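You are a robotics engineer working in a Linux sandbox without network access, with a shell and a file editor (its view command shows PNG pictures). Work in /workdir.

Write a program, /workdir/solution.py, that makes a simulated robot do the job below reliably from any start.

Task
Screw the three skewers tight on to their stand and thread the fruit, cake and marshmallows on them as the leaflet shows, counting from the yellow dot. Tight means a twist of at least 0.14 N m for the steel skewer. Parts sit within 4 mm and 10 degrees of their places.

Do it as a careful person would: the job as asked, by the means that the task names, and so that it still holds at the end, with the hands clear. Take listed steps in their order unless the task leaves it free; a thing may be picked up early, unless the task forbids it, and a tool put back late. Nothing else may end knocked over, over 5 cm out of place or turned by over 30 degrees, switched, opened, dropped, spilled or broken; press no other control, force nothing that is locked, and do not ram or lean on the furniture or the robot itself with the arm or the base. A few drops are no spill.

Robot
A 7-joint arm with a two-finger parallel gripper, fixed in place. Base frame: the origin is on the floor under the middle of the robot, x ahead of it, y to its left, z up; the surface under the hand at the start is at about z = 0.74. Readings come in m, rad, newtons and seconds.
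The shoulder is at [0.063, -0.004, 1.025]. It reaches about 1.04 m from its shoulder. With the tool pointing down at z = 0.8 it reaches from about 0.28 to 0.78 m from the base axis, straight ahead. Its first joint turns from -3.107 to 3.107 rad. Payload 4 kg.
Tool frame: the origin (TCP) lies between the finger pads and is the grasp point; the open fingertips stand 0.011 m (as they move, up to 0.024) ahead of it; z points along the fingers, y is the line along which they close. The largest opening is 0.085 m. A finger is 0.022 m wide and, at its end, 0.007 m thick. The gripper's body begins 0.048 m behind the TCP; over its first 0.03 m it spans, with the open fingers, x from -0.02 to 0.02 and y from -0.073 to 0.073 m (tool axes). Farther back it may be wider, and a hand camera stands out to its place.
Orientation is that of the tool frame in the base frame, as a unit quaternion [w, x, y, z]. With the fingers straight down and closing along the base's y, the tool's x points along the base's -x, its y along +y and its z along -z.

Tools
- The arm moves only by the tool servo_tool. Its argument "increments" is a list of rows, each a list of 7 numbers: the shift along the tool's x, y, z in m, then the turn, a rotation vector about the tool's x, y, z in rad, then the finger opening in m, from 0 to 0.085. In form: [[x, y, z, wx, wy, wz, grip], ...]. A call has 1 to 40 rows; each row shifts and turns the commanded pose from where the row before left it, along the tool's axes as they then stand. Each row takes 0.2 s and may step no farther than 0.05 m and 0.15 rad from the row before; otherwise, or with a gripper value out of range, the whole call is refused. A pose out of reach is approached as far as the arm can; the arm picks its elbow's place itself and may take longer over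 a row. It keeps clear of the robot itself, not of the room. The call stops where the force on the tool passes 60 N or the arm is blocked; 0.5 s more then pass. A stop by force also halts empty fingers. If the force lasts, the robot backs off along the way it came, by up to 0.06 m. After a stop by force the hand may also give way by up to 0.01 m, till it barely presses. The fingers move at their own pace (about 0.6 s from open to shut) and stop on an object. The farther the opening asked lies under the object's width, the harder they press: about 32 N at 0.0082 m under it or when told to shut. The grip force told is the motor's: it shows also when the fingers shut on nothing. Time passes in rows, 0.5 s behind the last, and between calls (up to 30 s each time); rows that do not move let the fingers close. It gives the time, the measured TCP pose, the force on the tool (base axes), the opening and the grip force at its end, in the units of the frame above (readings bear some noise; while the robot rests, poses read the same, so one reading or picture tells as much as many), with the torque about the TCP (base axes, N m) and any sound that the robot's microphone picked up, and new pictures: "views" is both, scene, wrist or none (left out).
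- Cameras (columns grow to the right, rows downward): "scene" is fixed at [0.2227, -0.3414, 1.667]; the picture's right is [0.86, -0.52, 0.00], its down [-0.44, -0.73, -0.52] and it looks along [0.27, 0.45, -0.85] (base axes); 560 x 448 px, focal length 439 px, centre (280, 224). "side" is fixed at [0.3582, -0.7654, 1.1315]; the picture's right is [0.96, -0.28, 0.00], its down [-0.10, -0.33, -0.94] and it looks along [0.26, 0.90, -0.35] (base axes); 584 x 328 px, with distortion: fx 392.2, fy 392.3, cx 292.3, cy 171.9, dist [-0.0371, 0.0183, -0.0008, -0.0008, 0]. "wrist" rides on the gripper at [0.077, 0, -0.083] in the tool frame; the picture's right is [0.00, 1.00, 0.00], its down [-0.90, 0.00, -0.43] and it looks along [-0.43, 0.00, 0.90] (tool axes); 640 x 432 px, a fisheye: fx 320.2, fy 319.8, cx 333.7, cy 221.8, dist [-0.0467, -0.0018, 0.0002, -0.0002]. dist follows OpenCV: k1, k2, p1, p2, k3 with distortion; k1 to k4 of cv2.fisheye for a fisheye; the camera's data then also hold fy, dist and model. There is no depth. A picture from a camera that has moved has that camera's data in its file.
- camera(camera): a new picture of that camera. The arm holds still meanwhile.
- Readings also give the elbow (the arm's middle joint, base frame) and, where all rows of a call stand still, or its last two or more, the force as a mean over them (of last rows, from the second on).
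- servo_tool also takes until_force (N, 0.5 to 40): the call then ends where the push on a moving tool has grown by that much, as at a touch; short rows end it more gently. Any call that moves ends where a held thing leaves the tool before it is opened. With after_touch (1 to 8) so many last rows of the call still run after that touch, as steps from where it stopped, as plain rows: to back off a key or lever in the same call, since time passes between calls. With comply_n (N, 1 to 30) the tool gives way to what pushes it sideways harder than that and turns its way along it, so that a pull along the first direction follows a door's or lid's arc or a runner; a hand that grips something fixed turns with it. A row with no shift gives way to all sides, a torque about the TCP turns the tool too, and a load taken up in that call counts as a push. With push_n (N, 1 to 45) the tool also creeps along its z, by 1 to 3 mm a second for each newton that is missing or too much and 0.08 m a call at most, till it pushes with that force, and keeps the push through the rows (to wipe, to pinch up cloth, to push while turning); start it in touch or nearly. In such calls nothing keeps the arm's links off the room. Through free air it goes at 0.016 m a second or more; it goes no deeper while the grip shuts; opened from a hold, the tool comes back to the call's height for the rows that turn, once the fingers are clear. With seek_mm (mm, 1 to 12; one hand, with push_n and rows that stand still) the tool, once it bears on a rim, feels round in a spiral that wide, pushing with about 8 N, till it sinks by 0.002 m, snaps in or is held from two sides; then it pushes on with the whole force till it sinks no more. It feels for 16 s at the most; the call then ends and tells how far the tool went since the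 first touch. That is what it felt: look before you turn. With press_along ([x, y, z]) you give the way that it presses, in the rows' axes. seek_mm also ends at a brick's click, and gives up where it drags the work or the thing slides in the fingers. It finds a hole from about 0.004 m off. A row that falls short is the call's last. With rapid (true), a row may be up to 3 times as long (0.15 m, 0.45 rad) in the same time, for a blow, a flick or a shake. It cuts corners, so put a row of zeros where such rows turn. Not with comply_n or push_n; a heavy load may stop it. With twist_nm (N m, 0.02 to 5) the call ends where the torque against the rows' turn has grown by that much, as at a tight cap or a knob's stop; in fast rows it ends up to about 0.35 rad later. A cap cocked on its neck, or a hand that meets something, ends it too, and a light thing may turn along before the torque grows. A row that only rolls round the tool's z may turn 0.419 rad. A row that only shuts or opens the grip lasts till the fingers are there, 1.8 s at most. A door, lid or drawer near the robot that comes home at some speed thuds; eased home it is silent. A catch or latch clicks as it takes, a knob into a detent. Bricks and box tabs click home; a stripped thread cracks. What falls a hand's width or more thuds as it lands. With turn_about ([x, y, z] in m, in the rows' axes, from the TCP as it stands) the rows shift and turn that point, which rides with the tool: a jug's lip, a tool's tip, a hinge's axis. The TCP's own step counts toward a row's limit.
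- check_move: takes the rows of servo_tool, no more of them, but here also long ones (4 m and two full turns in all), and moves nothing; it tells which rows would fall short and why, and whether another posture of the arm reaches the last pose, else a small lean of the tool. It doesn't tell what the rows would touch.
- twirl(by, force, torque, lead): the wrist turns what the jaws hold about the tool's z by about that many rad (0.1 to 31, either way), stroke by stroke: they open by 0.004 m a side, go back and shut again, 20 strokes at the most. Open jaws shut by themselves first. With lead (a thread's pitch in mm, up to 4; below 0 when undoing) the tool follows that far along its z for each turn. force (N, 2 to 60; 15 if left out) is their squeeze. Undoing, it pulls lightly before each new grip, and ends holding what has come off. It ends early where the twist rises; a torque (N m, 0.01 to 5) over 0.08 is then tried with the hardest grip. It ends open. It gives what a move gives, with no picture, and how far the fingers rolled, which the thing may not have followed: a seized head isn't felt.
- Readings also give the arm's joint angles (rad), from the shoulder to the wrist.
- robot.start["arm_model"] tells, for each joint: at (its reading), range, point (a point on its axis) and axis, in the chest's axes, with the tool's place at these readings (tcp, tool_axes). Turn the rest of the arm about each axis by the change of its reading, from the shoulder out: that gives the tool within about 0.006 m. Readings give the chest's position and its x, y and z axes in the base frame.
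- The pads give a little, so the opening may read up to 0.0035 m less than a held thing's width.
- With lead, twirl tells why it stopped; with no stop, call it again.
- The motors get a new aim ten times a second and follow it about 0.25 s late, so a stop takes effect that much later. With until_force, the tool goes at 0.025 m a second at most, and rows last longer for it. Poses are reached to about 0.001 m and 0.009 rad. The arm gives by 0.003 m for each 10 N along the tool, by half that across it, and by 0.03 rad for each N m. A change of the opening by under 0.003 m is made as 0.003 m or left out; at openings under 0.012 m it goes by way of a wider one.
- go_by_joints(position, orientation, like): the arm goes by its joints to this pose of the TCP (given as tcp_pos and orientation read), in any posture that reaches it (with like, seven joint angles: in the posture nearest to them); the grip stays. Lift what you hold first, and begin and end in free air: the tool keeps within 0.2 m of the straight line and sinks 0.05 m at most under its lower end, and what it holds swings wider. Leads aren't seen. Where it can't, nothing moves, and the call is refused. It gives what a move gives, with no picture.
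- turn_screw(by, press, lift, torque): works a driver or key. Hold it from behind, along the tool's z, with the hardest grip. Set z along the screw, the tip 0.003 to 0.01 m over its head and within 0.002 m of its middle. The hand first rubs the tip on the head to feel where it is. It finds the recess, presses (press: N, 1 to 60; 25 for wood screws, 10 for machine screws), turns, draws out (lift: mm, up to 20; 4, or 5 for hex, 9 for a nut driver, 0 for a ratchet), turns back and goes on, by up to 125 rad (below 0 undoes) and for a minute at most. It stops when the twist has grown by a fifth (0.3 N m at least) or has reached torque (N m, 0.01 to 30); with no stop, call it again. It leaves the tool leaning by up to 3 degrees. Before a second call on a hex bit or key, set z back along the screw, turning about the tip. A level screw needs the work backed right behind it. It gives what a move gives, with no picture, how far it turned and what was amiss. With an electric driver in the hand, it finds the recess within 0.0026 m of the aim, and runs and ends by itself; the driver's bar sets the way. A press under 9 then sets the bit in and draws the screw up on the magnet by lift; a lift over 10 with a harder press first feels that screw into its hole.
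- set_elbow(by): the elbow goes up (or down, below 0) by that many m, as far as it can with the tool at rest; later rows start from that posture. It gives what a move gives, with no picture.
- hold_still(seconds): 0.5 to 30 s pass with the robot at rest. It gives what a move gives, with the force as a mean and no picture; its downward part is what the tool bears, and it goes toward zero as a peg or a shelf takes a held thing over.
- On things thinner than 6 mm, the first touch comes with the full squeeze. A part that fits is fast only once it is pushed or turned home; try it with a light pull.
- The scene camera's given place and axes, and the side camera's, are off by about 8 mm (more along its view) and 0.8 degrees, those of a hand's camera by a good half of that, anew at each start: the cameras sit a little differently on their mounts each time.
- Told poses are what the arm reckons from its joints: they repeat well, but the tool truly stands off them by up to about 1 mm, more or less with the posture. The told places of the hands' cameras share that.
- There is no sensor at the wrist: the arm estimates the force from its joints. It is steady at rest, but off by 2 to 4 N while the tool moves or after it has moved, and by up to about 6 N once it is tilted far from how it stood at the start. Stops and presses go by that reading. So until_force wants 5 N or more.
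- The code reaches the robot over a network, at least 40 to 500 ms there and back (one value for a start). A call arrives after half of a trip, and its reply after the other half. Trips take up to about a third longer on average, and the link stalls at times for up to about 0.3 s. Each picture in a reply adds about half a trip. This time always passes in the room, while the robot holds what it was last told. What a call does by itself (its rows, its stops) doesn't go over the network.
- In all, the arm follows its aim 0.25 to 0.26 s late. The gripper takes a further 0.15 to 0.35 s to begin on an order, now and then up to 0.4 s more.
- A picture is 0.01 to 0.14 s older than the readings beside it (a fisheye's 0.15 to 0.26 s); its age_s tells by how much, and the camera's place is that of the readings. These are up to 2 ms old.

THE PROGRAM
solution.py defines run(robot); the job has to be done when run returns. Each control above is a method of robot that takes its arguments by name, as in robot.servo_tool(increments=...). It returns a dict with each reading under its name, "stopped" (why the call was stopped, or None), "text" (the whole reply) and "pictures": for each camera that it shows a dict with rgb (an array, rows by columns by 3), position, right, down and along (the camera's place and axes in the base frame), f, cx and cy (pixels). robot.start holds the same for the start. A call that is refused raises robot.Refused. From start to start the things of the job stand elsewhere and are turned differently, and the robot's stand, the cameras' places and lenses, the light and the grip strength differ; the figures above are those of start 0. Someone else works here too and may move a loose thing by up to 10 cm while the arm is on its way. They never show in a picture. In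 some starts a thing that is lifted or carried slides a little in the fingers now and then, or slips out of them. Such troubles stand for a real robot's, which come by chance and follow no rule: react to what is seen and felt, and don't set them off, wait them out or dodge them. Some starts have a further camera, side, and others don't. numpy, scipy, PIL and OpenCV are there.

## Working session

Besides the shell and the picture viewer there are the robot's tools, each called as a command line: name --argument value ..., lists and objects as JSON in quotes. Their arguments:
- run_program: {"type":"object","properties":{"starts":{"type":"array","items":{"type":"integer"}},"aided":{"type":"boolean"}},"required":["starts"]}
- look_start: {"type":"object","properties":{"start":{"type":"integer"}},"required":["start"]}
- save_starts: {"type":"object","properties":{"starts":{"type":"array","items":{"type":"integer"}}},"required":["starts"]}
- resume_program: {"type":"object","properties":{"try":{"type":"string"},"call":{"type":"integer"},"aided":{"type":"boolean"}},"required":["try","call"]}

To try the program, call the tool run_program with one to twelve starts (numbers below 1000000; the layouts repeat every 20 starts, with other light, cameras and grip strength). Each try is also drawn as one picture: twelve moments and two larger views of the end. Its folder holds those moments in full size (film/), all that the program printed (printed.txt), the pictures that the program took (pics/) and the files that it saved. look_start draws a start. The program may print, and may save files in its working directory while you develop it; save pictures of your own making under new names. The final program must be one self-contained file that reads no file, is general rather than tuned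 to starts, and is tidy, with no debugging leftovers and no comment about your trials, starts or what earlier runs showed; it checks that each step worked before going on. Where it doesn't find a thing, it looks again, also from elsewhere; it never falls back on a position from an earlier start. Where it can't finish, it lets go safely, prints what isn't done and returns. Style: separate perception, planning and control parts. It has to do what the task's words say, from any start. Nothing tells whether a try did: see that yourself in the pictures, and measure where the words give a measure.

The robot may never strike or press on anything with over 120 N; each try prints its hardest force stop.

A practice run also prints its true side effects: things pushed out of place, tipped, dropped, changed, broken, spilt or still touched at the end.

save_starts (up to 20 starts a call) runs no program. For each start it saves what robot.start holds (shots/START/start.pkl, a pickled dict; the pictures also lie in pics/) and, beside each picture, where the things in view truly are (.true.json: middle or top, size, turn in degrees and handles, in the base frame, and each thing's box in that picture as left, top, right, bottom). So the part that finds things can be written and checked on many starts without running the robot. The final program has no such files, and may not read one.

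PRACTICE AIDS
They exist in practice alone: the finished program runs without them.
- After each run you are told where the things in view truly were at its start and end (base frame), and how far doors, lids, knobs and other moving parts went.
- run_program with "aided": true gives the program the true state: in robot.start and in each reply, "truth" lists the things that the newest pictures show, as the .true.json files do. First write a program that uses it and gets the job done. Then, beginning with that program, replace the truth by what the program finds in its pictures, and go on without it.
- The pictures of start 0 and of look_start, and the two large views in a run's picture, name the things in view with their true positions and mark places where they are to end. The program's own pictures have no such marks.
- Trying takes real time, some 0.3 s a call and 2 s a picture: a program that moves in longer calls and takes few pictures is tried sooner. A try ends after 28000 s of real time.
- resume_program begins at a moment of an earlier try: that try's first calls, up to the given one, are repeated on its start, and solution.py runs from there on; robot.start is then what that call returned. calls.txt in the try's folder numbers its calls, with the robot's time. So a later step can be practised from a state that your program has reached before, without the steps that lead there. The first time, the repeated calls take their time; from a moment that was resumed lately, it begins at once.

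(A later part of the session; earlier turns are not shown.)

```bash
cd /workdir && cat src/b3_food.py src/b4_scene.py
```

```text
def rounded(radius, height, edge):
    """Rings of a cylinder with rounded edges."""
    return [(radius - edge * (1 - np.cos(a)), side * (height / 2 - edge * (1 - np.sin(a))))
            for side in (1, -1) for a in np.linspace(0, np.pi / 2, 4)]


class Food:
    """A kind of piece: a body with a hole along its z, and the most that it measures between the pads."""

    HOLE = 0.00425

    def __init__(self, name, material, width, rings, core=0.0):
        self.name, self.material, self.width = name, material, width
        self.points = lathe(rings, (core, core))
        self.corner, top = np.max(rings, 0)
        self.height, self.square = 2 * top, core > 0
        self.belly = [z for radius, z in rings if radius == self.corner]
        self.has_top = len(self.belly) == 1
        self.slope = 0.2 * self.has_top

    def hole_rims(self, view, pose):
        """The hole's near rim, and what shows of its far rim through the hole."""
        eye = pose.local(view.pose.p)
        top = np.sign(eye[2]) * self.height / 2
        if abs(eye[2] - top) < 0.35 * np.linalg.norm(eye):
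            return []
        near, (far, directions) = (circle(pose @ Pose(z * UP), self.HOLE, 12) for z in (top, -top))
        through = pose.local(far) + (eye - pose.local(far)) * 2 * top / (eye[2] + top)
        shown = np.linalg.norm(through[:, :2], axis=1) < self.HOLE - 2.5 / view.focal[0] * np.linalg.norm(eye)
        return [near, (far[shown], directions[shown])]

    def contours(self, view, pose):
        return [outline(view, pose.apply(self.points))], self.hole_rims(view, pose)

    def colour_share(self, view, pose):
        """How much of the body's place in a view has this kind's colour; None if it is hidden."""
        points = pose.p + 0.7 * (outline(view, pose.apply(self.points), 20)[0] - pose.p)
        shown = view.shows(points)
        if shown.mean() < 0.5:
            return None
        return view.read(view.mask(self.material), view.project(points))[shown].mean()

    def hole_darkness(self, view, pose):
        """How much darker the hole's place is than the face round it; None if it faces away."""
        rims = self.hole_rims(view, pose)
        if not rims:
            return None
        rim = rims[0][0]
        inner, outer = (view.read(view.colours[..., 2], view.project(rim.mean(0) + k * (rim - rim.mean(0))))
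                        for k in (0.5, 1.6))
        return np.median(outer) - np.median(inner)

    def score(self, pose, views, agreement):
        darkness = [d for view in views if (d := self.hole_darkness(view, pose)) is not None]
        return agreement + 0.3 * (np.clip(np.mean(darkness) / 0.4, -0.5, 1) if darkness else 0.3)

    def solids(self, pose):
        return [Solid(pose, (self.width / 2, self.width / 2, self.height / 2), self.corner, 0.003)]

    def shape(self):
        """Balls that fill the body."""
        x, z = self.width / 2 - 0.009, self.height / 2 - 0.009
        x *= 1.0 if self.square else 0.8
        return np.vstack([balls(0.009, (-x, x), (-x, x), (-z, z)), [(0, 0, 0, self.height / 2)]])

    def resting(self, place, level):
        """Poses in which a piece may rest at a place: upright, on its side, or in some odd way."""
        upright = [about(2, yaw) for yaw in np.radians([0, 30, 60] if self.square else [0])]
        azimuths = np.arange(0, 2 * np.pi, np.pi / 6)
        lying = [about(2, azimuth) @ about(1, np.pi / 2 + self.slope)
                 for azimuth in azimuths[:12 if self.has_top else 6]]
        odd = [about(2, azimuth) @ about(1, 0.5) @ R for azimuth in azimuths[::2] for R in upright]
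        odd += [about(0, np.pi)] * self.has_top
        return [[Pose(np.array([*place, level - (self.points @ R[2]).min()]), R) for R in group]
                for group in (upright, lying, odd)]


FOODS = {food.name: food for food in (
    Food("cake", "cake", 0.0280, rounded(0.0047, 0.026, 0.0019), core=0.0092),
    Food("pineapple", "pineapple", 0.0310, rounded(0.0090, 0.020, 0.0032), core=0.0064),
    Food("melon", "melon", 0.0316, rounded(0.0159, 0.022, 0.0057)),
    Food("marshmallow", "grey", 0.0288, rounded(0.0143, 0.026, 0.0044)),
    Food("strawberry", "strawberry", 0.0306, [(0.0124, -0.014), (0.0146, -0.010), (0.0149, -0.004),
                                              (0.0139, 0.003), (0.0118, 0.009), (0.0090, 0.014)]))}


class Skewer:
    """A steel rod on a round knob. Its frame is at the knob's foot, with z toward the tip."""

    name, material = "skewer", "grey"
    square, has_top, slope = False, True, 0.093
    KNOB_RADIUS, KNOB_HEIGHT, ROD_RADIUS, LENGTH = 0.015, 0.020, 0.0024, 0.162
    points = np.vstack([lathe(rounded(KNOB_RADIUS, KNOB_HEIGHT, 0.001)) + KNOB_HEIGHT / 2 * UP, LENGTH * UP])

    def rod_edges(self, view, pose):
        middle = pose.apply(np.arange(0.030, self.LENGTH - 0.014, 0.005)[:, None] * UP)
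        aside = self.ROD_RADIUS * unit(np.cross(pose.axis, middle - view.pose.p))
        return [(middle + side * aside, np.tile(pose.axis, (len(middle), 1))) for side in (1, -1)]

    def contours(self, view, pose):
        return [outline(view, pose.apply(self.points[:-1])), *self.rod_edges(view, pose)], []

    def colour_share(self, view, pose):
        """How much of the rod, which mirrors its surroundings, stands out from both sides; None if it is hidden."""
        (left, _), (right, _) = self.rod_edges(view, pose)
        points = left + np.array([-1.0, 2.0, 0.0, 0.25, 0.5, 0.75, 1.0])[:, None, None] * (right - left)
        shown = view.shows(points).all(0)
        if shown.mean() < 0.3:
            return None
        colours = view.read(view.colours, view.project(points))
        contrast = (np.abs(colours[2:, None] - colours[:2]) @ (2, 2, 1)).min(1).max(0)
        return np.mean(contrast[shown] > 0.2)

    def score(self, pose, views, agreement):
        return agreement

    def solids(self, pose):
        foot, neck, tip = pose.apply(np.outer([0, self.KNOB_HEIGHT, self.LENGTH], UP))
        return [cylinder(foot, neck, self.KNOB_RADIUS), cylinder(neck, tip, self.ROD_RADIUS)]

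    def shape(self):
        knob = lathe([(self.KNOB_RADIUS - 0.005, z) for z in (0.005, 0.015)], count=8)
        return np.vstack([np.column_stack([knob, np.full(len(knob), 0.005)]),
                          chain(self.ROD_RADIUS, self.KNOB_HEIGHT * UP, (self.LENGTH - 0.002) * UP, 16)])

    def lying(self, knob, azimuth, level_at):
        """The pose in which it lies with the middle of its knob over a place."""
        middle = np.array([*knob, level_at(knob) + self.KNOB_RADIUS])
        spans = np.linspace(0.03, self.LENGTH - self.KNOB_HEIGHT / 2, 12)
        slope = max((level_at(knob + span * heading(azimuth)[:2]) + 0.001 - middle[2]) / span for span in spans)
        axis = unit(heading(azimuth) + slope * UP)
        return Pose(middle - self.KNOB_HEIGHT / 2 * axis, frame_along(axis, UP))


SKEWER = Skewer()


@dataclass(eq=False)
class Thing:
    """A piece or a skewer, and the views that show it there; the score tells how well it fits them."""
    kind: object
    pose: Pose
    score: float = 0.0
    views: tuple = ()

    @classmethod
    def fit(cls, kind, pose, views, freedom, reaches=(4, 3, 2, 2), axes=np.eye(3)):
        pose, agreement = fit_pose(kind, pose, views, freedom, reaches, axes)
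        return cls(kind, pose, kind.score(pose, views, agreement), tuple(views))

    def solids(self):
        return self.kind.solids(self.pose)

    def share(self, views):
        """How much of its place has its colour; not a number if no view shows that place."""
        shares = [self.kind.colour_share(view, self.pose) for view in views if view.sharpness(self.pose.p)]
        shares = [share for share in shares if share is not None]
        return np.mean(shares) if shares else np.nan


def best_of(things):
    return max(things, key=lambda thing: thing.score)


def find_in_hand(held, view):
    """Where a view shows the held piece, in the tool's frame; None if it is not between the pads.

    A view tells little about the piece's distance, so that is kept unless the piece has plainly slid.
    """
    kind, tool, before = held.kind, view.tool, view.tool @ held.pose
    sight = frame_along(before.p - view.pose.p, tool.R[:, 0])
    seen = best_of([Thing.fit(kind, before @ Pose(np.zeros(3), about(2, yaw)), [view],
                              (0.002, 0.002, 0.0004, 0.05, 0.03, 0.2), reaches, sight)
                    for yaw in ((0.0, 0.15, -0.15) if kind.square else (0.0,))
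                    for reaches in ((4, 3, 2, 2), (9, 6, 4, 3, 2, 2))])
    if seen.score < 0.7:
        for x, z, roll in itertools.product((-0.006, 0, 0.006), (-0.006, 0, 0.006), (0.0, 0.15, -0.15, 0.35, -0.35)):
            guess = tool @ Pose(held.pose.p + (x, 0, z), about(1, roll) @ held.pose.R)
            slid = Thing.fit(kind, guess, [view], (0.003, 0.002, 0.002, 0.1, 0.1, 0.1), (8, 5, 3, 2, 2), sight)
            slid.score -= 0.08 + 20 * np.linalg.norm(slid.pose.p - before.p) + 0.3 * abs(roll)
            seen = best_of([seen, slid])
    if seen.score < 0.3 or seen.score + 0.5 * (kind.colour_share(view, seen.pose) or 0.0) < 0.65:
        return None
    return Thing(kind, tool.inverse() @ seen.pose, seen.score)


class Clutter:
    """What else stands at the back of the table. It counts as tall wherever the views show no table."""

    HEIGHT = 0.30

    def __init__(self, chart, stand):
        depth, level = chart.points[..., 0], stand.pose.p[2]
        other = (chart.share("table") + chart.share("board") < 0.3) & (chart.seen | (depth > 0.9))
        other &= (np.maximum.accumulate(chart.on_table, axis=0) > 0) & ~chart.covered(stand.tray(), 0.01)
        other = chart.thick(~chart.thick(~other, 0.016), 0.055)
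        blocked = ndimage.binary_propagation(other & (depth > 0.83), mask=other)
        blocked[-1] = True
        self.chart, self.top = chart, level + self.HEIGHT
        self.field = chart.CELL * (ndimage.distance_transform_edt(~blocked) - 2.0 * blocked)
        places = chart.points[blocked]
        low, high = np.array([*places.min(0)[:2], level]), np.array([*places.max(0)[:2], self.top])
        self.pose, self.half = Pose((low + high) / 2), (high - low) / 2

    def distance(self, points):
        return _corner_distance(self.chart.read(self.field, points), points[..., 2] - self.top, 0.0)


def slab(top):
    """The table, or the table with all that lies flat on it."""
    return Solid(Pose(np.array([0.8, 0.0, top - 0.1])), (0.6, 1.2, 0.1))


TABLE = 0.74
BACKDROP = Solid(Pose(np.array([1.02, 0.0, TABLE])), (0.2, 1.2, 0.28))     # stands in for clutter not yet seen


class Scene:
    """What the views tell of the table: the boards, the loose pieces and skewers, and the clutter."""

    BOARD_HEIGHT = 0.012

    def __init__(self, stand, views, wanted):
        """Wanted tells how many things of each kind still lie about."""
        self.stand, self.views, self.level = stand, views, stand.pose.p[2]
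        self.chart = chart = Chart(views, self.level + self.BOARD_HEIGHT)
        self.boards = list(self.find_boards())
        self.clutter = Clutter(chart, stand)
        self.free = (cv2.erode(chart.on_table, chart.disc(0.024)) > 0) & (self.clutter.field > 0.018)
        self.things = []
        found = [thing for kind, count in wanted.items() if count
                 for thing in (self.find_skewers() if kind is SKEWER else self.find_pieces(kind))]
        for thing in sorted(found, key=lambda thing: -thing.score):
            if len(self.loose(thing.kind)) < wanted[thing.kind] and not self.taken(thing):
                self.things.append(thing)

    def loose(self, kind):
        return [thing for thing in self.things if thing.kind is kind]

    def supports(self):
        return [slab(self.level), *self.boards, self.stand.tray()]

    def obstacles(self, but=None):
        """All but the supports."""
        return [self.clutter, *self.stand.solids()[1:],
                *(solid for thing in self.things if thing is not but for solid in thing.solids())]

    def solids(self, but=None):
        return self.supports() + self.obstacles(but)

    def level_at(self, place):
        """The height of the top that lies under a place."""
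        point = np.array([*place[:2], self.level + 0.006])
        return max([self.level] + [solid.pose.p[2] + solid.half[2] for solid in self.supports()
                                   if solid.distance(point) < 0])

    def taken(self, thing):
        """Tells whether another thing already fills much of a thing's place."""
        inside = thing.pose.apply(thing.kind.shape()[:, :3])
        return any(np.mean(solid.distance(inside) < 0.004) > 0.25 for other in self.things for solid in other.solids())

    def find_boards(self):
        chart = self.chart
        for patch in chart.patches((chart.share("board") > 0.5) & chart.on_table, 0.014):
            middle, half, angle = rectangle(patch)
            if half[0] > 0.05 and len(patch) * chart.CELL ** 2 > 2.4 * half.prod():
                yield Solid(Pose(np.array([*middle, self.level + self.BOARD_HEIGHT / 2]), about(2, angle)),
                            (*half, self.BOARD_HEIGHT / 2), 0.01)

    def find_skewers(self):
        """Looks round each steel-grey spot for a thin line that leads away from it."""
        chart, tray = self.chart, self.stand.tray()
        steel = chart.share("grey") * (~chart.covered(tray, 0.008) | chart.covered(tray, -0.008) & (chart.light > -0.2))
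        azimuths, spans = np.radians(np.arange(0, 360, 1.5)), np.linspace(0.022, 0.130, 28)
        ways = np.column_stack([np.cos(azimuths), np.sin(azimuths)])[:, None]
        blobs = cv2.morphologyEx(cv2.morphologyEx(steel, cv2.MORPH_CLOSE, chart.disc(0.006)),
                                 cv2.MORPH_OPEN, chart.disc(0.014))
        for knob in chart.spots(blobs, 0.15, self.free):
            line, left, right = (chart.read(steel, knob + spans[:, None] * ways + side * ways[..., ::-1] * (1, -1))
                                 for side in (0.0, 0.008, -0.008))
            merit = np.percentile(np.clip(line - np.maximum(left, right), 0, 0.7), [15, 30, 50, 70], axis=1).mean(0)
            if merit.max() > 0.1:
                pose = SKEWER.lying(knob, azimuths[np.argmax(merit)], self.level_at)
                skewer = self.fit_skewer(pose, best_views(self.views, pose.apply(0.04 * UP), 4))
                skewer.score += merit.max()
                if skewer.score > 0.45 and skewer.share(skewer.views) > 0.5:
                    yield skewer

    def fit_skewer(self, pose, views):
        """Fits a skewer freely, and once more where it rests on what lies under it."""
        seen = Thing.fit(SKEWER, pose, views, (0.01, 0.01, 0.003, 0.1, 0.1, 0.1), (6, 4, 3, 2))
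        knob, axis = seen.pose.apply(SKEWER.KNOB_HEIGHT / 2 * UP), seen.pose.axis
        pose = SKEWER.lying(knob[:2], np.arctan2(axis[1], axis[0]), self.level_at)
        resting = Thing.fit(SKEWER, pose, views, (0.005, 0.005, 1e-4, 1e-3, 1e-3, 0.05), (3, 2, 2))
        return resting if resting.score > seen.score - 0.08 else seen

    def find_pieces(self, food):
        image = self.chart.share(food.material)
        if food.material == "grey":
            image = image * (self.chart.light > -0.1)
        for place in self.chart.spots(image, 0.3, self.free):
            views = best_views(self.views, np.array([*place, self.level_at(place) + 0.013]), 4)
            piece = self.fit_piece(food, place, views)
            if piece.score > 0.5 and piece.share(views) > 0.5:
                yield piece

    def fit_piece(self, food, place, views, reaches=(4, 3, 2, 2)):
        """Tries the poses in which a piece may rest, and keeps the one that the views bear out best."""
        best = Thing(food, Pose(np.array([*place, self.level])))
        propped = np.ptp([self.level_at(place + 0.022 * way[:2]) for way in lathe([(1.0, 0.0)], count=8)]) > 0
        leeways = ((0.001, 0.005, 0.0), (0.001, 0.03, 0.02), (0.008, 0.5, 0.06 if propped else 0.15))
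        for poses, (rise, tilt, doubt) in zip(food.resting(place, self.level_at(place)), leeways):
            if best.score < 1.15 - 3 * doubt:
                for pose in poses:
                    piece = Thing.fit(food, pose, views, (0.01, 0.01, rise, tilt, tilt, 1.0), reaches)
                    piece.score -= doubt
                    best = best_of([best, piece])
        return best

    def missing(self, view):
        """The loose things whose places a view shows to be empty."""
        return [thing for thing in self.things
                if view.sharpness(thing.pose.p) > 1000 and thing.share([view]) < 0.15
                and gap(np.linspace(view.pose.p, thing.pose.p, 30), 0.012, self.obstacles(thing)) > 0]

    def refine(self, thing, view):
        """Fits a thing again with a view from close by; tells whether it is still about there."""
        near = Thing.fit(thing.kind, thing.pose, [view], (0.02, 0.02, 0.001, 0.01, 0.01, 0.3), (10, 6, 4, 2))
        stayed = np.linalg.norm(near.pose.p - thing.pose.p) < 0.005
        views = [view, *thing.views[:2 * stayed]]
        if thing.kind is SKEWER:
            seen = self.fit_skewer(near.pose, views)
        else:
            seen = self.fit_piece(thing.kind, near.pose.p[:2], views, (6, 4, 3, 2, 2))
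        if seen.score < (0.15 if thing.kind is SKEWER else 0.5) or seen.share([view]) < 0.6:
            return False
        thing.pose, thing.views = seen.pose, seen.views
        return True

    def clearings(self, count=5):
        """Roomy places on the bare table, at an easy reach."""
        chart = self.chart
        bare = (chart.share("table") > 0.5) & self.free
        for thing in self.things:
            for *place, radius in moved(thing.pose, thing.kind.shape()):
                bare &= np.linalg.norm(chart.points[..., :2] - place[:2], axis=-1) > radius
        room = chart.CELL * ndimage.distance_transform_edt(np.pad(bare, 1))[1:-1, 1:-1]
        reach = np.linalg.norm(chart.points[..., :2], axis=-1)
        merit = np.where(room > 0.03, np.minimum(room, 0.11) - 0.8 * (reach - 0.57) ** 2, -1)
        for _ in range(count):
            place = chart.points.reshape(-1, 3)[np.argmax(merit), :2]
            merit[np.linalg.norm(chart.points[..., :2] - place, axis=-1) < 0.08] = -1
            yield place
```

```bash
cd /workdir && cat src/c_plan1.py; cat dev/inst.py
```

```text
# ======================================================================================
# Planning
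# ======================================================================================

class Kinematics:
    """The arm as a chain of turning joints, with its inverse in closed form."""

    SWIVELS = np.array([0.0, 0.35, -0.35, 0.7, -0.7])

    def __init__(self, start):
        model, chest = start["arm_model"], np.array(start["chest axes"])
        self.readings = np.array(model["at"])
        self.limits = np.array(model["range"])
        self.points = start["chest position"] + np.array([*model["point"], model["tcp"]]) @ chest
        self.axes = unit(np.array(model["axis"]) @ chest)
        self.tool = (np.array(model["tool_axes"]) @ chest).T
        (upright,), (self.upright_tool,) = self.forward(np.zeros((1, 7)))
        self.shoulder = np.array([*upright[0, :2], upright[1, 2]])
        self.upper, self.fore, self.hand = np.diff(upright[[1, 3, 5, 7], 2])

    def forward(self, q):
        """Places of the seven joints and the TCP, and the tool's axes, for rows of angles."""
        R = np.eye(3)
        places = [np.tile(self.points[0], (len(q), 1))]
        for j in range(7):
            R = R @ turn((q[:, [j]] - self.readings[j]) * self.axes[j])
            places.append(places[-1] + R @ (self.points[j + 1] - self.points[j]))
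        return np.stack(places, 1), R @ self.tool

    def pose(self, q):
        places, R = self.forward(q[None])
        return Pose(places[0, -1], R[0])

    def postures(self, p, R):
        """Elbow-up joint angles (..., 10, 7) for tool poses, and their room to the joints' ends."""
        p, R = p[..., None, :], R[..., None, :, :]
        d = p - self.hand * R[..., 2] - self.shoulder
        cos4 = ((d * d).sum(-1) - self.upper ** 2 - self.fore ** 2) / (2 * self.upper * self.fore)
        q4, q3 = np.broadcast_arrays(np.arccos(np.clip(cos4, -1, 1)), self.SWIVELS)
        out, up = self.fore * np.sin(q4), self.upper + self.fore * np.cos(q4)
        ahead, aside = out * np.cos(q3), -out * np.sin(q3)
        q2 = np.arccos(np.clip(d[..., 2] / np.hypot(ahead, up), -1, 1)) - np.arctan2(ahead, up)
        q1 = wrap(np.arctan2(d[..., 1], d[..., 0])
                  - np.arctan2(aside, ahead * np.cos(q2) + up * np.sin(q2)))
        forearm = about(2, q1) @ about(1, q2) @ about(2, -q3) @ about(1, q4)
        W = np.swapaxes(forearm, -1, -2) @ R @ self.upright_tool.T
        q5 = -np.arctan2(W[..., 1, 2], W[..., 0, 2])
        q6 = np.arccos(np.clip(W[..., 2, 2], -1, 1))
        q7 = -np.arctan2(W[..., 2, 1], -W[..., 2, 0])
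        arm = [q1, q2, q3, q4]
        q = np.concatenate([np.stack(arm + [q5, q6, q7], -1),
                            np.stack(arm + [wrap(q5 + np.pi), -q6, wrap(q7 + np.pi)], -1)], -2)
        return q, np.minimum(q - self.limits[:, 0], self.limits[:, 1] - q).min(-1)

    def strain(self, q):
        """How awkward postures are: near a joint's end, stretched, or with the elbow swung out."""
        room = np.minimum(q - self.limits[:, 0], self.limits[:, 1] - q)
        wanted = np.array([0.3, 0.3, 0.3, 0.25, 0.7, 0.3, 0.7])
        tight = 12 * np.maximum(1 - room / wanted, 0) ** 2
        stretched = 4 * np.maximum(0.7 - q[..., 3], 0)
        cost = (tight.sum(-1) + stretched + 1.5 * np.abs(q[..., 2])
                + 0.15 * (q[..., 4] ** 2 + q[..., 6] ** 2) + 2 * np.maximum(np.abs(q[..., 0]) - 1.4, 0))
        return np.where((room.min(-1) > 0.04) & (q[..., 3] > 0.22), cost, np.inf)

    def ease(self, p, R):
        """Least strain along paths of tool poses (..., k, 3), and the postures (..., k, 7) that have it."""
        q = self.postures(p, R)[0]
        swing = np.abs(np.diff(q, axis=-3)).max(-1).sum(-2)
        cost = self.strain(q).max(-2) + np.maximum(swing - 0.8, 0) ** 2
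        best = np.argmin(cost, -1)[..., None]
        return (np.take_along_axis(cost, best, -1)[..., 0],
                np.take_along_axis(q, best[..., None, None], -2)[..., 0, :])


def fingertip(opening):
    """How far the fingertips stand ahead of the TCP."""
    return np.sqrt(0.057 ** 2 - (opening / 2 - 0.006) ** 2) - 0.033


@cache
def pad_balls(opening):
    """Balls (x, y, z, radius; tool frame) that fill the two fingers."""
    y, z = opening / 2, fingertip(opening)
    side = np.vstack([
        balls(0.0005, (-0.0105, 0, 0.0105), (y + 0.0005, y + 0.0065), (z - 0.0005,)),
        balls(0.0035, (-0.0075, 0, 0.0075), (y + 0.0035,), z - np.linspace(0.0035, 0.034, 6)),
        balls(0.004, (-0.007, 0, 0.007), (y + 0.010,), z - np.linspace(0.010, 0.032, 4))])
    return np.vstack([side, side * (1, -1, 1, 1)])


@cache
def body_balls(opening):
    """Balls that fill the rest of the hand: linkage, body, cable box, cameras and wrist."""
    y, z = opening / 2, fingertip(opening)
    crank = (0.060 + 0.07 * opening, -0.066 - 0.25 * opening)
    side = np.vstack(
        [chain(0.007, (x, y + 0.007, z - 0.044), (x, 0.015, -0.068), 4) for x in (-0.0125, 0, 0.0125)]
        + [chain(0.008, (x, y + 0.024, z - 0.048), (x, *crank), 5) for x in (-0.007, 0.007)]
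        + [balls(0.013, (0,), (0.04,), (-0.078,))])
    ring = [(0.028 * np.cos(a), 0.028 * np.sin(a), -0.099, 0.011) for a in np.arange(10) * np.pi / 5]
    return np.vstack([
        side, side * (1, -1, 1, 1), ring,
        balls(0.008, (-0.012, 0, 0.012), (-0.012, 0, 0.012), (-0.056,)),
        balls(0.020, (0,), (-0.015, 0.015), (-0.075,)),
        balls(0.010, (-0.045,), (-0.010, 0.010), (-0.086, -0.099, -0.112)),
        balls(0.011, (0,), (-0.009, 0.009), (0,))[[0, 1] * 4]
        + np.repeat([(0.074, 0, -0.098, 0), (0.088, 0, -0.091, 0),
                     (0.079, 0, -0.108, 0), (0.093, 0, -0.101, 0)], 2, 0),
        chain(0.008, (0.040, 0, -0.122), (0.068, 0, -0.108), 4),
        balls(0.015, (0.050, 0.072), (-0.035, -0.012, 0.012, 0.035), (-0.150,)),
        chain(0.041, (0, 0, -0.130), (0, 0, -0.190), 4),
        chain(0.050, (0, 0, -0.220), (0, 0, -0.280), 3),
        [(0, 0, -0.310, 0.065)]])


def hand_balls(opening):
    return np.vstack([pad_balls(opening), body_balls(opening)])


class Router:
    """Finds ways in joint space that keep arm, hand and load clear of the solids."""

    MARGIN = 0.03

    def __init__(self, kinematics):
        self.kinematics = kinematics
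        self.random = np.random.default_rng(0)

    def link_gaps(self, q, solids):
        places, _ = self.kinematics.forward(q)
        links = [np.linspace(places[:, a], places[:, b], 6, axis=1) for a, b in ((1, 3), (3, 5))]
        return gap(np.concatenate(links, 1), 0.06, solids, 2 * self.MARGIN)

    def gaps(self, q, shape, solids):
        places, R = self.kinematics.forward(q)
        hand = tool_gap(places[:, -1], R, shape, solids, 2 * self.MARGIN)
        column = np.linalg.norm(places[:, -1, :2] - self.kinematics.shoulder[:2], axis=1) - 0.22
        return np.minimum(np.minimum(hand, column), self.link_gaps(q, solids))

    def sweep(self, a, b):
        """Postures from a to b, so close that the hand moves about a centimetre between them."""
        coarse, _ = self.kinematics.forward(np.linspace(a, b, 6))
        travel = np.linalg.norm(np.diff(coarse[:, -1], axis=0), axis=1).sum()
        return np.linspace(a, b, 3 + int((travel + 0.1 * np.abs(b - a)[4:].max()) / 0.012))

    def detours(self, start, goal):
        """Lists of postures to pass on the way, the plainest first."""
        yield []
        raise_arm = np.array([0, -1.0, 0, 0, 0, 0, 0])
        for by in (0.12, 0.25, 0.4, 0.6, 0.8):
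            yield [(start + goal) / 2 + by * raise_arm]
            yield [start + by * raise_arm, goal + by * raise_arm]
            for share in (0.25, 0.75):
                yield [start + share * (goal - start) + by * raise_arm]
        for _ in range(120):
            yield [end + self.random.uniform(0.1, 0.7) * raise_arm + self.random.normal(0, 0.25, 7)
                   for end in (start, goal)]

    def route(self, start, goal, shape, solids):
        """Postures to go through, in legs that the arm takes straight; None if there is no way."""
        first, last = self.gaps(np.array([start, goal]), shape, solids)
        origin, target = self.kinematics.pose(start).p, self.kinematics.pose(goal).p
        low, high = self.kinematics.limits.T
        for passes in self.detours(start, goal):
            stops = [start, *(np.clip(q, low + 0.1, high - 0.1) for q in passes), goal]
            sweeps = [self.sweep(a, b) for a, b in zip(stops, stops[1:])]
            q = np.vstack(sweeps)
            tcp = self.kinematics.forward(q)[0][:, -1]
            needed = np.minimum(first - 0.003 + 0.15 * np.linalg.norm(tcp - origin, axis=1),
                                last - 0.003 + 0.15 * np.linalg.norm(tcp - target, axis=1))
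            if np.all(self.gaps(q, shape, solids) >= np.minimum(needed, self.MARGIN)):
                return [q for sweep in sweeps for q in self.legs(sweep)]
        return None

    def legs(self, sweep):
        """Splits a sweep until the TCP neither strays nor sinks much within a leg."""
        tcp = self.kinematics.forward(sweep)[0][:, -1]
        strays = np.linalg.norm(tcp - np.linspace(tcp[0], tcp[-1], len(tcp)), axis=1).max()
        sinks = min(tcp[0, 2], tcp[-1, 2]) - tcp[:, 2].min()
        if strays < 0.12 and sinks < 0.025:
            return [sweep[-1]]
        middle = len(sweep) // 2
        return self.legs(sweep[:middle + 1]) + self.legs(sweep[middle:])




# ---- dev instrumentation (not part of the final program) ----
import pickle as _pk, sys as _sys, time as _tm, traceback as _tb
_LOG, _TXT, _J = [], [], {}
def _say(*a): _TXT.append('%7.1f ' % _J.get('t', 0) + ' '.join(str(x) for x in a))
def _flush():
    open('dev.txt', 'w').write('\n'.join(_TXT) + '\n'); _pk.dump(_LOG, open('log.pkl', 'wb'))
def _pp(P): return None if P is None else (P.p.copy(), P.R.copy())
def _stack():
    f, out = _sys._getframe(2), []
    while f:
        if isinstance(f.f_locals.get('self'), Job): out.append(f.f_code.co_name)
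        f = f.f_back
    return [n for n in out if n not in ('run', 'attempt', 'look', '<listcomp>', '_attempt')]
def _state():
    j = _J['job']; st = j.stand
    return dict(stand=st and (_pp(st.pose), st.bare.copy(), [[f.name for f in s] for s in st.stacks]), held=j.held and (j.held.kind.name, _pp(j.held.pose), j.held.score),
                errand=j.errand and (j.errand[0].name, j.errand[1]), mount=_pp(j.eye.mount), tint=j.eye.tint,
                things=j.scene and [(t.kind.name, _pp(t.pose)) for t in j.scene.things], boards=j.scene and [(_pp(b.pose), b.half) for b in j.scene.boards])
class _Robot:
    def __init__(s, r): s.r, s.start, s.Refused, s.n = r, r.start, r.Refused, 0
    def __getattr__(s, name):
        def f(**k):
            try: r = getattr(s.r, name)(**k)
            except s.Refused as e:
                _say('  REFUSED', name, str(e)[:150], 'from', _J['job'].arm.joints.round(2).tolist(), _J['job'].arm.pose.p.round(3).tolist(), {a: np.round(b, 3).tolist() for a, b in k.items() if a in ('like', 'position', 'orientation')}); raise
            s.n += 1; _J.setdefault('sq', []).append(r.get('gripper_force', 0)); _J['since'] = 0 if name == 'camera' else _J.get('since', 0) + 1; _J['t'] = r.get('t', _J.get('t', 0)); _J['last'] = r
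            if name == 'camera':
                j = _J['job']; P = {a: b for a, b in r['pictures']['wrist'].items() if a != 'rgb'}
                _LOG.append(dict(n=s.n, t=_J['t'], pic=P, p=j.arm.pose.p, R=j.arm.pose.R, w=j.arm.width, truth=r.get('truth'), by=_stack(), **_state()))
                _J['truth'] = r.get('truth'); _say('  pic', s.n, '<'.join(_stack()))
            else:
                extra = [l for l in r['text'].split('\n') if l.split(':')[0] not in ('t', 'tcp_pos', 'orientation', 'force', 'mean force', 'wrist_torque', 'grip_width', 'gripper_force', 'joint angles', 'elbow', 'chest position', 'chest axes') and not l.startswith('joints allow')]
                if extra: _say('  call', s.n, name, '<'.join(_stack()[:2]), r['tcp_pos'], r['force'], ' | '.join(x[:110] for x in extra))
            if s.n > _J.get('max', 1e9): raise SystemExit
            return r
        return f
def _wrap(cls, name, after):
    old = getattr(cls, name)
    def new(*a, **k):
        t0 = _tm.process_time(); r = old(*a, **k); after(r, _tm.process_time() - t0, *a); return r
    setattr(cls, name, new)
def _mm(v): return (np.asarray(v) * 1000).round(1).tolist()
def _dg(v): return np.degrees(v).round(1).tolist()
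def _desc(pl):
    if pl is None: return 'NONE'
    R = pl.poses[-1].R
    return 'az%.0f lean%.0f roll%.0f cost %.1f op%.0f at %s' % (np.degrees(np.arctan2(*ahead(R)[1::-1])), np.degrees(np.arccos(-R[2, 2])), np.degrees(np.arcsin(R[2, 1])), pl.cost, pl.opening * 1000, pl.poses[-1].p.round(3).tolist())
_KN = {'cake': 'cake', 'core': 'strawberry', 'mars': 'marshmallow', 'pine': 'pineapple', 'melo': 'melon', 'stee': 'skewer'}
def _true(kind, pose):
    c = pose.apply(0.081 * UP) if kind is SKEWER else pose.p
    T = [t for t in _J.get('truth') or [] if _KN.get(t['name'][:4]) == kind.name and np.linalg.norm(t['centre'] - c) < 0.03]
    return [('err', _mm(c - t['centre']), 'yaw', t['yaw'], 'tilt', t['tilt']) for t in T]
def _top(): return not any(f.name in ('onward_cost', 'put_down', 'work_out') for f in _tb.extract_stack() if f.name != 'put_down' or 'planner' not in (f.line or 'planner'))
_old_fih = find_in_hand
def find_in_hand(held, view):
    t0 = _tm.process_time(); r = _old_fih(held, view)
    _say('    hand', held.kind.name, 'NONE' if r is None else ('d', _mm(r.pose.p - held.pose.p), _dg(held.pose.R @ turn_between(held.pose.R, r.pose.R)), round(float(r.score), 2), _true(r.kind, view.tool @ r.pose), 'tilt %.0f' % np.degrees(np.arccos((view.tool @ r.pose).axis[2]))), 'f', _J['job'].arm.squeeze, '%.1fs' % (_tm.process_time() - t0))
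    return r
_old_fit = fit_pose
def fit_pose(model, pose, *a, **k):
    r = _old_fit(model, pose, *a, **k)
    if isinstance(model, Stand): _say('    stand d', _mm((r[0].p - pose.p)[:2]), _dg(turn_between(pose.R, r[0].R)[2]), round(float(r[1]), 2))
    return r
_old_cal = calibrate
def calibrate(stand, views):
    r = _old_cal(stand, views); _say('    calibrate', _mm(r[0].p), _dg(turn_between(np.eye(3), r[0].R)), round(float(r[1]), 2), 'stand', stand.pose.p.round(4).tolist(), _dg(np.arctan2(stand.pose.R[1, 0], stand.pose.R[0, 0]))); return r
_wrap(Scene, '__init__', lambda r, dt, s, st, v, w: _say('    scene', {k.name[:4]: (len(s.loose(k)), n) for k, n in w.items() if len(s.loose(k)) != n}, len(s.boards), 'boards %.1fs' % dt))
_wrap(Scene, 'missing', lambda r, dt, *a: r and _say('    missing', [(t.kind.name, t.pose.p.round(3).tolist()) for t in r]))
_wrap(Scene, 'refine', lambda r, dt, s, t, v: _say('    refine', t.kind.name, r, t.pose.p.round(3).tolist(), 'tilt %.0f' % np.degrees(np.arccos(t.pose.axis[2])), _true(t.kind, t.pose), '%.1fs' % dt))
_wrap(Stand, 'find_piece', lambda r, dt, s, k, n, l, v: _say('    next', k.name, 'NONE' if r is None else (round(float(r.score), 2), round(float(r.share([v])), 2), _mm(s.seat(n).local(r.pose.p)), _dg(turn_between(s.pose.R, r.pose.R)), _true(k, r.pose))))
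for _n in ('grasp', 'delivery', 'put_down', 'at_knob', 'at_top_piece'):
    _wrap(Planner, _n, lambda r, dt, *a, _n=_n: isinstance(_sys._getframe(2).f_locals.get('self'), Job) and _say('    plan', _n, _desc(r), '%.1fs' % dt))
_wrap(Arm, 'pinch', lambda r, dt, s, c: _say('    pinch', round(c * 1000, 1), '->', round(s.opening * 1000, 1), _J['last']['grip_width'], s.squeeze, 'peak', max(_J['sq'][-40:][-1 - _J['since']:])))
_wrap(Arm, 'feel_toward', lambda r, dt, s, *a: r > 0.001 and _say('    feel left', round(r * 1000, 1), s.pose.p.round(4).tolist()))
def _yaws(): return [t['yaw'] for t in _J['last'].get('truth') or [] if t['name'][:5] == 'steel' and t['tilt'] < 5]
_wrap(Arm, 'wrench', lambda r, dt, s, *a: _say('    wrench', round(r, 3)))
_old_attempt = Job.attempt
def _attempt(self, name, step):
    _say('STEP', name)
    try: return _old_attempt(self, name, step)
    finally: _flush()
Job.attempt = _attempt
_old_print = print
def print(*a): _say('PRINT', *a); _old_print(('%.0f ' % _J.get('t', 0) + ' '.join(map(str, a)))[:150])
def run(robot):
    _J['job'] = j = Job(_Robot(robot))
    try: j.run()
    except SystemExit: pass
    except Exception: _say(_tb.format_exc()); _old_print(_tb.format_exc()[-700:])
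    finally: _flush()
```

```bash
cd /workdir && cat src/c_plan2.py
```

```text
PAD_HALF = 0.011
CAMERA_PLACE = np.array([0.077, 0.0, -0.083])


@dataclass
class Grips:
    """A family of tool poses that grip a kind of thing, in the thing's own frame."""
    p: np.ndarray
    R: np.ndarray
    leans: np.ndarray       # from the thing's axis; not a number where the grip only serves to move it
    contacts: np.ndarray    # points that the pads may bear on, the best one first
    width: float
    cost: float = 0.0


def spins_of(kind, step=np.pi / 12):
    return np.arange(0, 2 * np.pi, np.pi / 2 if kind.square else step)


def round_the_axis(kind):
    """Tool axes that close across a thing's axis, and how far each leans from that axis."""
    degrees = np.arange(-170, 190, 10) if kind.has_top else np.arange(-80, 100, 10)
    spins, leans = (grid.ravel() for grid in np.meshgrid(spins_of(kind, np.pi / 24), np.radians(degrees)))
    return tool_axes(spins, leans), leans


def skewer_grips():
    """Grips across a skewer's rod or knob; only those on the rod next to the knob can set it on a stud."""
    R, leans = round_the_axis(SKEWER)
    for station in (0.039, 0.010, 0.060, 0.085, 0.110):
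        width = 2 * (SKEWER.ROD_RADIUS if station > SKEWER.KNOB_HEIGHT else SKEWER.KNOB_RADIUS)
        usable = (station == 0.039) & (leans > 1.0) & (leans < 1.6)
        yield Grips(station * UP - (fingertip(width) - 0.0055) * R[..., 2], R, np.where(usable, leans, np.nan),
                    station * UP[None], width, 25 * abs(station - 0.03) - 0.2)


def food_grips(food):
    """Grips on a piece's sides, with the pads above its foot, and grips on its two ends."""
    R, leans = round_the_axis(food)
    middle, tip = np.mean(food.belly) * UP, fingertip(food.width)
    p = middle - (tip - PAD_HALF) * R[..., 2]
    usable = (leans >= 0) & (leans < 1.6)
    corner = (p + R @ (-PAD_HALF, 0, tip))[:, 2]
    p[:, 2] += usable * np.maximum(0.003 - food.height / 2 - corner, 0)
    aside = np.array([-0.004, 0.004]) * food.square
    contacts = np.vstack([middle, balls(0, aside, aside, np.linspace(min(food.belly), max(food.belly), 7))[1:-1, :3]])
    contacts[1:, 2] = middle[2] + 0.7 * (contacts[1:, 2] - middle[2])
    yield Grips(p, R, np.where(usable, leans, np.nan), contacts, food.width)

    ends = np.array([[[0, 0, 1], [side, 0, 0], [0, side, 0]] for side in (1.0, -1.0)])
    R = (about(2, np.arange(0, 2 * np.pi, np.pi / 12))[:, None] @ ends).reshape(-1, 3, 3)
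    contacts = np.vstack([np.zeros(3), lathe([(0.004, 0.0)], count=8)])
    yield Grips(-(fingertip(food.height) - PAD_HALF) * R[..., 2], R, np.full(len(R), np.nan),
                contacts, food.height, 0.5)


@cache
def grips_of(kind):
    return list(skewer_grips() if kind is SKEWER else food_grips(kind))


def squared_up(kind, pose, hint):
    """The same place for a round thing, with its x toward the hint."""
    return pose if kind.square else Pose(pose.p, frame_along(pose.axis, hint))


def either_way_up(kind, pose):
    pose = squared_up(kind, pose, UP if abs(pose.axis[2]) < 0.98 else (1.0, 0.0, 0.0))
    return [pose] if kind.has_top else [pose, Pose(pose.p, pose.R @ about(1, np.pi))]


def crowding(room, least, wanted):
    """The cost of a gap: nothing from the wanted one on, and endless under the least."""
    return np.where(room < least, np.inf, 2 * np.maximum((wanted - room) / (wanted - least), 0) ** 2)


def ahead(R):
    """The level direction in which a hand faces."""
    return unit((R[..., 0] + R[..., 2]) * (1, 1, 0))


def cheapest(bounds, work_out):
    """The cheapest plan of several, given a bound under each one's cost; None if none will do."""
    best = None
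    for index in np.argsort(bounds):
        if bounds[index] >= (best.cost if best else np.inf):
            break
        plan = work_out(index)
        if plan and plan.cost < (best.cost if best else np.inf):
            best = plan
    return best


@dataclass
class Plan:
    """The arm goes by its joints to the first pose, in the posture, and straight on to the others."""
    poses: list
    posture: np.ndarray
    cost: float
    opening: float = 0.0
    width: float = 0.0      # of what comes between the pads
    thing: Thing = None     # what is gripped or put down
    hold: Pose = None       # its pose in the tool's frame


class Planner:
    """Chooses where the hand goes to look, to grip, to put down, to thread and to tighten."""

    HOVER, PEEK = 0.08, 0.05    # height and opening at which the hand looks at what it is about to grip
    REGRIP_COST = 5.0
    STROKE = 0.6                # rad of one tightening stroke

    def __init__(self, router):
        self.router, self.kinematics = router, router.kinematics
        self.random = np.random.default_rng(0)
        self.vary(0.0)

    def vary(self, amount):
        """Takes a chance liking for some orientations, so that a plan that failed is not made again."""
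        self.whim = amount * self.random.normal(size=(3, 3))

    def bounds(self, p, R):
        strain, q = self.kinematics.ease(p, R)
        return strain + np.abs((R[..., 0, :, :] * self.whim).sum((-2, -1))), q

    def viewpoint(self, camera, azimuth, lean):
        """A pose that brings the camera to a place, or as near it as the arm's reach allows."""
        R = tool_axes(azimuth, lean)
        outward = unit(np.multiply(camera, (1, 1, 0)))
        shifts = np.arange(-0.2, 0.1, 0.02)
        p = camera - R @ CAMERA_PLACE + shifts[:, None] * outward
        strain, q = self.kinematics.ease(p[:, None], R[None, None])
        best = np.argmin(strain + 40 * np.abs(shifts))
        return Plan([Pose(p[best], R)], q[best, 0], strain[best])

    def overviews(self, side):
        """Viewpoints in two rows over the table, from the given side on; never twice the same."""
        near = [(0.46, y, 0.28) for y in (0.48, 0.16, -0.16, -0.48)]
        far = [(0.68, -0.44, 0.44), (0.72, -0.15, 0.40), (0.72, 0.15, 0.40), (0.68, 0.44, 0.44)]
        for x, y, lean in np.array(near + far) * (1, np.copysign(1, side), 1):
            stray = self.random.uniform(-1, 1, 3) * (0.015, 0.03, 0.15) * (1 + self.whim.any())
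            yield self.viewpoint((x + stray[0], y + stray[1], TABLE + 0.37), 0.6 * np.arctan2(y, x) + stray[2], lean)

    def close_ups(self, stand):
        """Viewpoints round the stand, with the hand turned widely, from which to learn the camera's mount."""
        return [self.viewpoint(stand.pose.p + offset, azimuth, lean) for offset, azimuth, lean in (
            ((0.01, 0.10, 0.24), -1.2, 0.44), ((-0.06, 0.06, 0.22), -0.3, 0.7), ((0.06, 0.0, 0.24), 0.0, 0.15),
            ((-0.09, -0.04, 0.23), 0.2, 0.75), ((0.01, -0.10, 0.24), 1.2, 0.44))]

    def inspection(self, stand, number):
        """A viewpoint that shows a skewer from its tip to its knob."""
        azimuth = np.clip(self.whim[0, 0], -0.6, 0.6)
        return self.viewpoint(stand.seat(number, SKEWER.LENGTH + 0.16).p - 0.075 * heading(azimuth), azimuth, 0.7)

    def passage(self, p, R, q, opening, solids):
        """The cost of the hand's body and the arm's links passing along a path."""
        steps = np.linspace(0, len(p) - 1, 6 * len(p) - 5)
        places = np.column_stack([np.interp(steps, np.arange(len(p)), p[:, k]) for k in range(3)])
        body = tool_gap(places, R[np.round(steps).astype(int)], body_balls(opening), solids, 0.016)
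        return crowding(body.min(), 0.005, 0.016) + crowding(self.router.link_gaps(q, solids).min(), 0.01, 0.03)

    def grasp(self, scene, things, number, joints, inertia=0.15, regrip=True):
        """The best grip on one of the things, for taking it to a stud or else to a clearing."""
        kind = things[0].kind
        onward = cache(partial(self.onward_cost, scene, kind, number))
        options, bounds = [], []
        for thing, grips in itertools.product(things, grips_of(kind)):
            for frame in either_way_up(kind, thing.pose):
                p, R = frame.apply(grips.p), frame.R @ grips.R
                keep = np.flatnonzero((R[:, 2, 2] < -0.25) & (np.abs(R[:, 2, 1]) < 0.55))
                p, R = p[keep], R[keep]
                path = np.stack([p + self.HOVER * unit(UP - R[:, 2, 1:2] * R[..., 1]), p], 1)
                strain, q = self.bounds(path, R[:, None])
                later = [np.inf if np.isnan(lean) else onward(lean) for lean in grips.leans[keep]]
                bounds += list(strain + grips.cost + 12 * R[:, 2, 1] ** 2
                               + np.minimum(later, self.REGRIP_COST + 1 + R[:, 2, 2] if regrip else np.inf)
                               + inertia * np.abs(q[:, 0] - joints).max(-1))
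                options += [(thing, frame, grips, *option) for option in zip(path, R, q)]
        return cheapest(bounds, lambda k: self.fit_fingers(scene, bounds[k], *options[k]))

    def onward_cost(self, scene, kind, number, lean):
        """The cost of bringing a thing to its stud when it is gripped at this lean."""
        grips = grips_of(kind)[0]
        index = np.flatnonzero(grips.leans == lean)[0]
        plan = self.delivery(scene, Thing(kind, Pose(grips.p[index], grips.R[index]).inverse()), grips.width, number)
        best_lean = 1.2 if kind is SKEWER else 0.7
        return plan.cost + 2 * (lean - best_lean) ** 2 if plan else np.inf

    def fit_fingers(self, scene, cost, thing, frame, grips, path, R, q):
        """Finds the opening and the height at which a grip's fingers have room."""
        foot = frame.apply(thing.kind.points)[:, 2].min()
        under = [solid for solid in scene.supports() if solid.pose.p[2] + solid.half[2] < foot + 0.003]
        beside = scene.supports()[len(under):] + scene.obstacles(thing)
        own = thing.solids() if thing.kind is SKEWER else []
        lifts = np.arange(0, 0.011, 0.0005)
        p = path[1] + lifts[:, None] * unit(path[0] - path[1])
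        contacts = (frame.apply(grips.contacts) - p[:, None]) @ R
        depth = np.minimum(fingertip(grips.width) - contacts[..., 2], PAD_HALF - np.abs(contacts[..., 0]))
        costs = 2 * crowding(depth.max(1), 0.0015, 0.005) + 250 * np.maximum(0.005 - depth[:, 0], 0) + 30 * lifts
        costs += crowding(tool_gap(p, R, pad_balls(grips.width), under, 0.003), 0.0005, 0.0028)
        if grips.width < SKEWER.KNOB_RADIUS:
            costs += crowding(tool_gap(p, R, pad_balls(grips.width), own[:1], 0.003), 0.0015, 0.0028)
        if np.isinf(costs).all():
            return None
        openings = grips.width + np.array([0.015, 0.011, 0.008, 0.006])
        costs = costs + [
            crowding(tool_gap(p, R, pad_balls(opening), beside, 0.006), 0.0012, 0.005)
            + crowding(tool_gap(p, R, pad_balls(opening), under, 0.003), 0.0005, 0.0016) + narrow
            for opening, narrow in zip(openings, (0.0, 0.15, 0.5, 1.2))]
        wide, high = np.unravel_index(np.argmin(costs), costs.shape)
        if np.isinf(costs[wide, high]):
            return None
        path = path + p[high] - path[1]
        cost += costs[wide, high] + self.passage(path, np.array([R, R]), q, openings[wide], under + beside + own)
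        cost += crowding(tool_gap(path[0], R, hand_balls(self.PEEK), beside, 0.012), 0.004, 0.012)
        poses = [Pose(place, R) for place in path]
        return Plan(poses, q[0], cost, openings[wide], grips.width, thing, poses[1].inverse() @ frame)

    def delivery(self, scene, held, width, number, joints=None):
        """Poses that bring the held thing before its stud, over it, and down to its place."""
        kind, hold, stand = held.kind, held.pose, scene.stand
        if kind is SKEWER:
            goal, rise, drops = stand.seat(number, 0.004), 0.03, [0.0]
        else:
            goal, drops = stand.place_of(number, None, kind), [0.002, 0.005, 0.009, 0.014]
            rise = SKEWER.LENGTH + 0.008 - stand.filled(number)
        if abs(hold.axis[1]) > 0.3 or kind is SKEWER and width > SKEWER.KNOB_RADIUS:
            return None
        options = list(itertools.product(spins_of(kind), (0.06, 0.03), drops))
        spins, backs, drops = np.array(options).T
        R = goal.R @ about(2, spins) @ hold.R.T
        p = goal.p - R @ hold.p
        path = np.stack([p + (rise + 0.01) * UP - backs[:, None] * ahead(R), p + rise * UP,
                         p + drops[:, None] * UP], 1)
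        bounds, q = self.bounds(path, R[:, None])
        bounds += 80 * drops + 15 * (0.06 - backs) + 0.3 * (1 - ahead(R)[:, 0])
        if joints is not None:
            bounds += 0.3 * np.abs(q[:, 0] - joints).max(-1)
        solids, opening = scene.solids(), width + 0.014
        fingers = np.vstack([pad_balls(width), pad_balls(opening)])

        def work_out(k):
            low = np.linspace(path[k, 1], path[k, 2], 8)
            cost = (bounds[k] + crowding(tool_gap(low, R[k], fingers, solids, 0.004).min(), 0.001, 0.004)
                    + crowding(tool_gap(np.linspace(*path[k, :2], 4), R[k], moved(hold, kind.shape()),
                                        solids, 0.005).min(), 0.003, 0.005))
            if np.isfinite(cost):
                cost += self.passage(path[k], np.array([R[k]] * 3), q[k], opening, solids)
            return Plan([Pose(place, R[k]) for place in path[k]], q[k, 0], cost, opening)

        return cheapest(bounds, work_out)

    def put_down(self, scene, held, width, number):
        """Poses that lay the held thing in a clearing, if possible so that it can be taken as it must."""
        kind = held.kind
        hold = squared_up(kind, held.pose, (0.0, 0.0, 1.0))
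        downs = [heading(spin) * np.cos(kind.slope) + UP * np.sin(kind.slope) for spin in spins_of(kind)]
        downs += [] if kind is SKEWER else [-UP] + [UP] * (not kind.has_top)
        rests = np.array([about(2, azimuth) @ frame_along(-down).T
                          for down in downs for azimuth in np.arange(0, 2 * np.pi, np.pi / 8)])
        rests = rests[((rests @ hold.R.T)[:, 2, 2] < -0.4) & (np.abs((rests @ hold.R.T)[:, 2, 1]) < 0.2)]
        if not len(rests):
            return None
        middle = kind.shape()[:, :3].mean(0)
        places = np.array([(*place, 0.0) for place in scene.clearings()])
        rests, places = np.repeat(rests, len(places), 0), np.tile(places, (len(rests), 1))
        places -= rests @ middle
        places[:, 2] = scene.level - (rests[:, 2] @ kind.points.T).min(1)
        R = rests @ hold.R.T
        p = places - R @ hold.p
        path = np.stack([p + self.HOVER * UP, p + 0.001 * UP], 1)
        bounds, q = self.bounds(path, R[:, None])
        bounds += 1.5 * (np.abs(rests[:, 2, 2]) < 0.9) + 1 + R[:, 2, 2] + 20 * R[:, 2, 1] ** 2
        opening, solids = width + 0.012, scene.solids()
        low = np.vstack([pad_balls(width), pad_balls(opening), moved(hold, kind.shape())])
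        regrips = iter(range(12))

        def work_out(k):
            lift = max(0.0015 - tool_gap(path[k, 1], R[k], pad_balls(width), solids[:1]), 0.0)
            path[k] += lift * UP
            cost = (bounds[k] + 300 * lift + self.passage(path[k], np.array([R[k]] * 2), q[k], opening, solids)
                    + crowding(tool_gap(path[k, 1], R[k], low, solids[1:], 0.025), 0.008, 0.025))
            thing = Thing(kind, Pose(places[k], rests[k]))
            if np.isfinite(cost) and number is not None:
                if next(regrips, None) is None:
                    return None
                regrip = self.grasp(scene, [thing], number, q[k, 0], regrip=False)
                cost += max(regrip.cost - 2.5, 0) if regrip else 10
            return Plan([Pose(place, R[k]) for place in path[k]], q[k, 0], cost, opening, thing=thing)

        return cheapest(bounds, work_out)

    @staticmethod
    def touch_pattern(aim):
        """Poses from which a knob feels for its stud: one well beside the aim, then outward from the aim."""
        forward = ahead(aim.R)
        grid = [(0.0018 * (i + j % 2 / 2), 0.0016 * j) for i in range(-6, 7) for j in range(-3, 4)]
        offsets = [(0.0, 0.007)] + sorted(grid, key=lambda spot: np.hypot(spot[0], 1.4 * spot[1]))[:45]
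        return [aim.shifted((a - 0.001) * forward + b * np.cross(UP, forward)) for a, b in offsets]

    def over_rod(self, stand, number):
        """Poses straight over a standing skewer and down round the top of its rod."""
        foot = stand.seat(number).p
        R = tool_axes(np.arctan2(foot[1], foot[0]), 0.0)
        path = foot + np.outer(SKEWER.LENGTH + np.array([0.045, -0.023]), UP)
        strain, q = self.kinematics.ease(path, R[None])
        return Plan([Pose(place, R) for place in path], q[0], strain, 0.03)

    def at_knob(self, scene, number, joints=None):
        return self.turning(scene, scene.stand.seat(number), 2 * SKEWER.KNOB_RADIUS,
                            np.radians(np.arange(-90, 130, 10)), -self.STROKE, joints)

    def at_top_piece(self, scene, number, askew, joints=None):
        stand = scene.stand
        azimuths = np.arctan2(stand.pose.R[1, 0], stand.pose.R[0, 0]) + askew + np.pi / 2 * np.arange(4)
        return self.turning(scene, stand.seat(number, stand.filled(number, -1)), stand.stacks[number][-1].width,
                            azimuths, -askew, joints)

    def turning(self, scene, foot, width, azimuths, angle, joints):
        """Poses before a thing on the stand, round it, and round it once it is turned by an angle."""
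        azimuths, leans = (grid.ravel() for grid in np.meshgrid(azimuths, (0.96, 1.1)))
        R = tool_axes(azimuths[:, None] + angle * np.array([0, 0, 0.5, 1]), leans[:, None])
        path = foot.p + 0.0035 * UP - R @ (-PAD_HALF, 0, fingertip(width))
        path[:, 0] -= 0.07 * R[:, 0, :, 2]
        bounds, q = self.bounds(path, R)
        bounds += 2 * (leans - 0.96) + 0.3 * (1 - np.cos(azimuths + angle / 2))
        if joints is not None:
            bounds += np.abs(q[:, 0] - joints).max(-1)
        opening, solids = width + 0.015, scene.solids()

        def work_out(k):
            fingers = tool_gap(path[k], R[k], pad_balls(opening), scene.obstacles(), 0.006).min()
            cost = bounds[k] + crowding(fingers, 0.002, 0.006) + self.passage(path[k], R[k], q[k], opening, solids)
            return Plan([Pose(*pose) for pose in zip(path[k], R[k])], q[k, 0], cost, opening, width)

        return cheapest(bounds, work_out)
```

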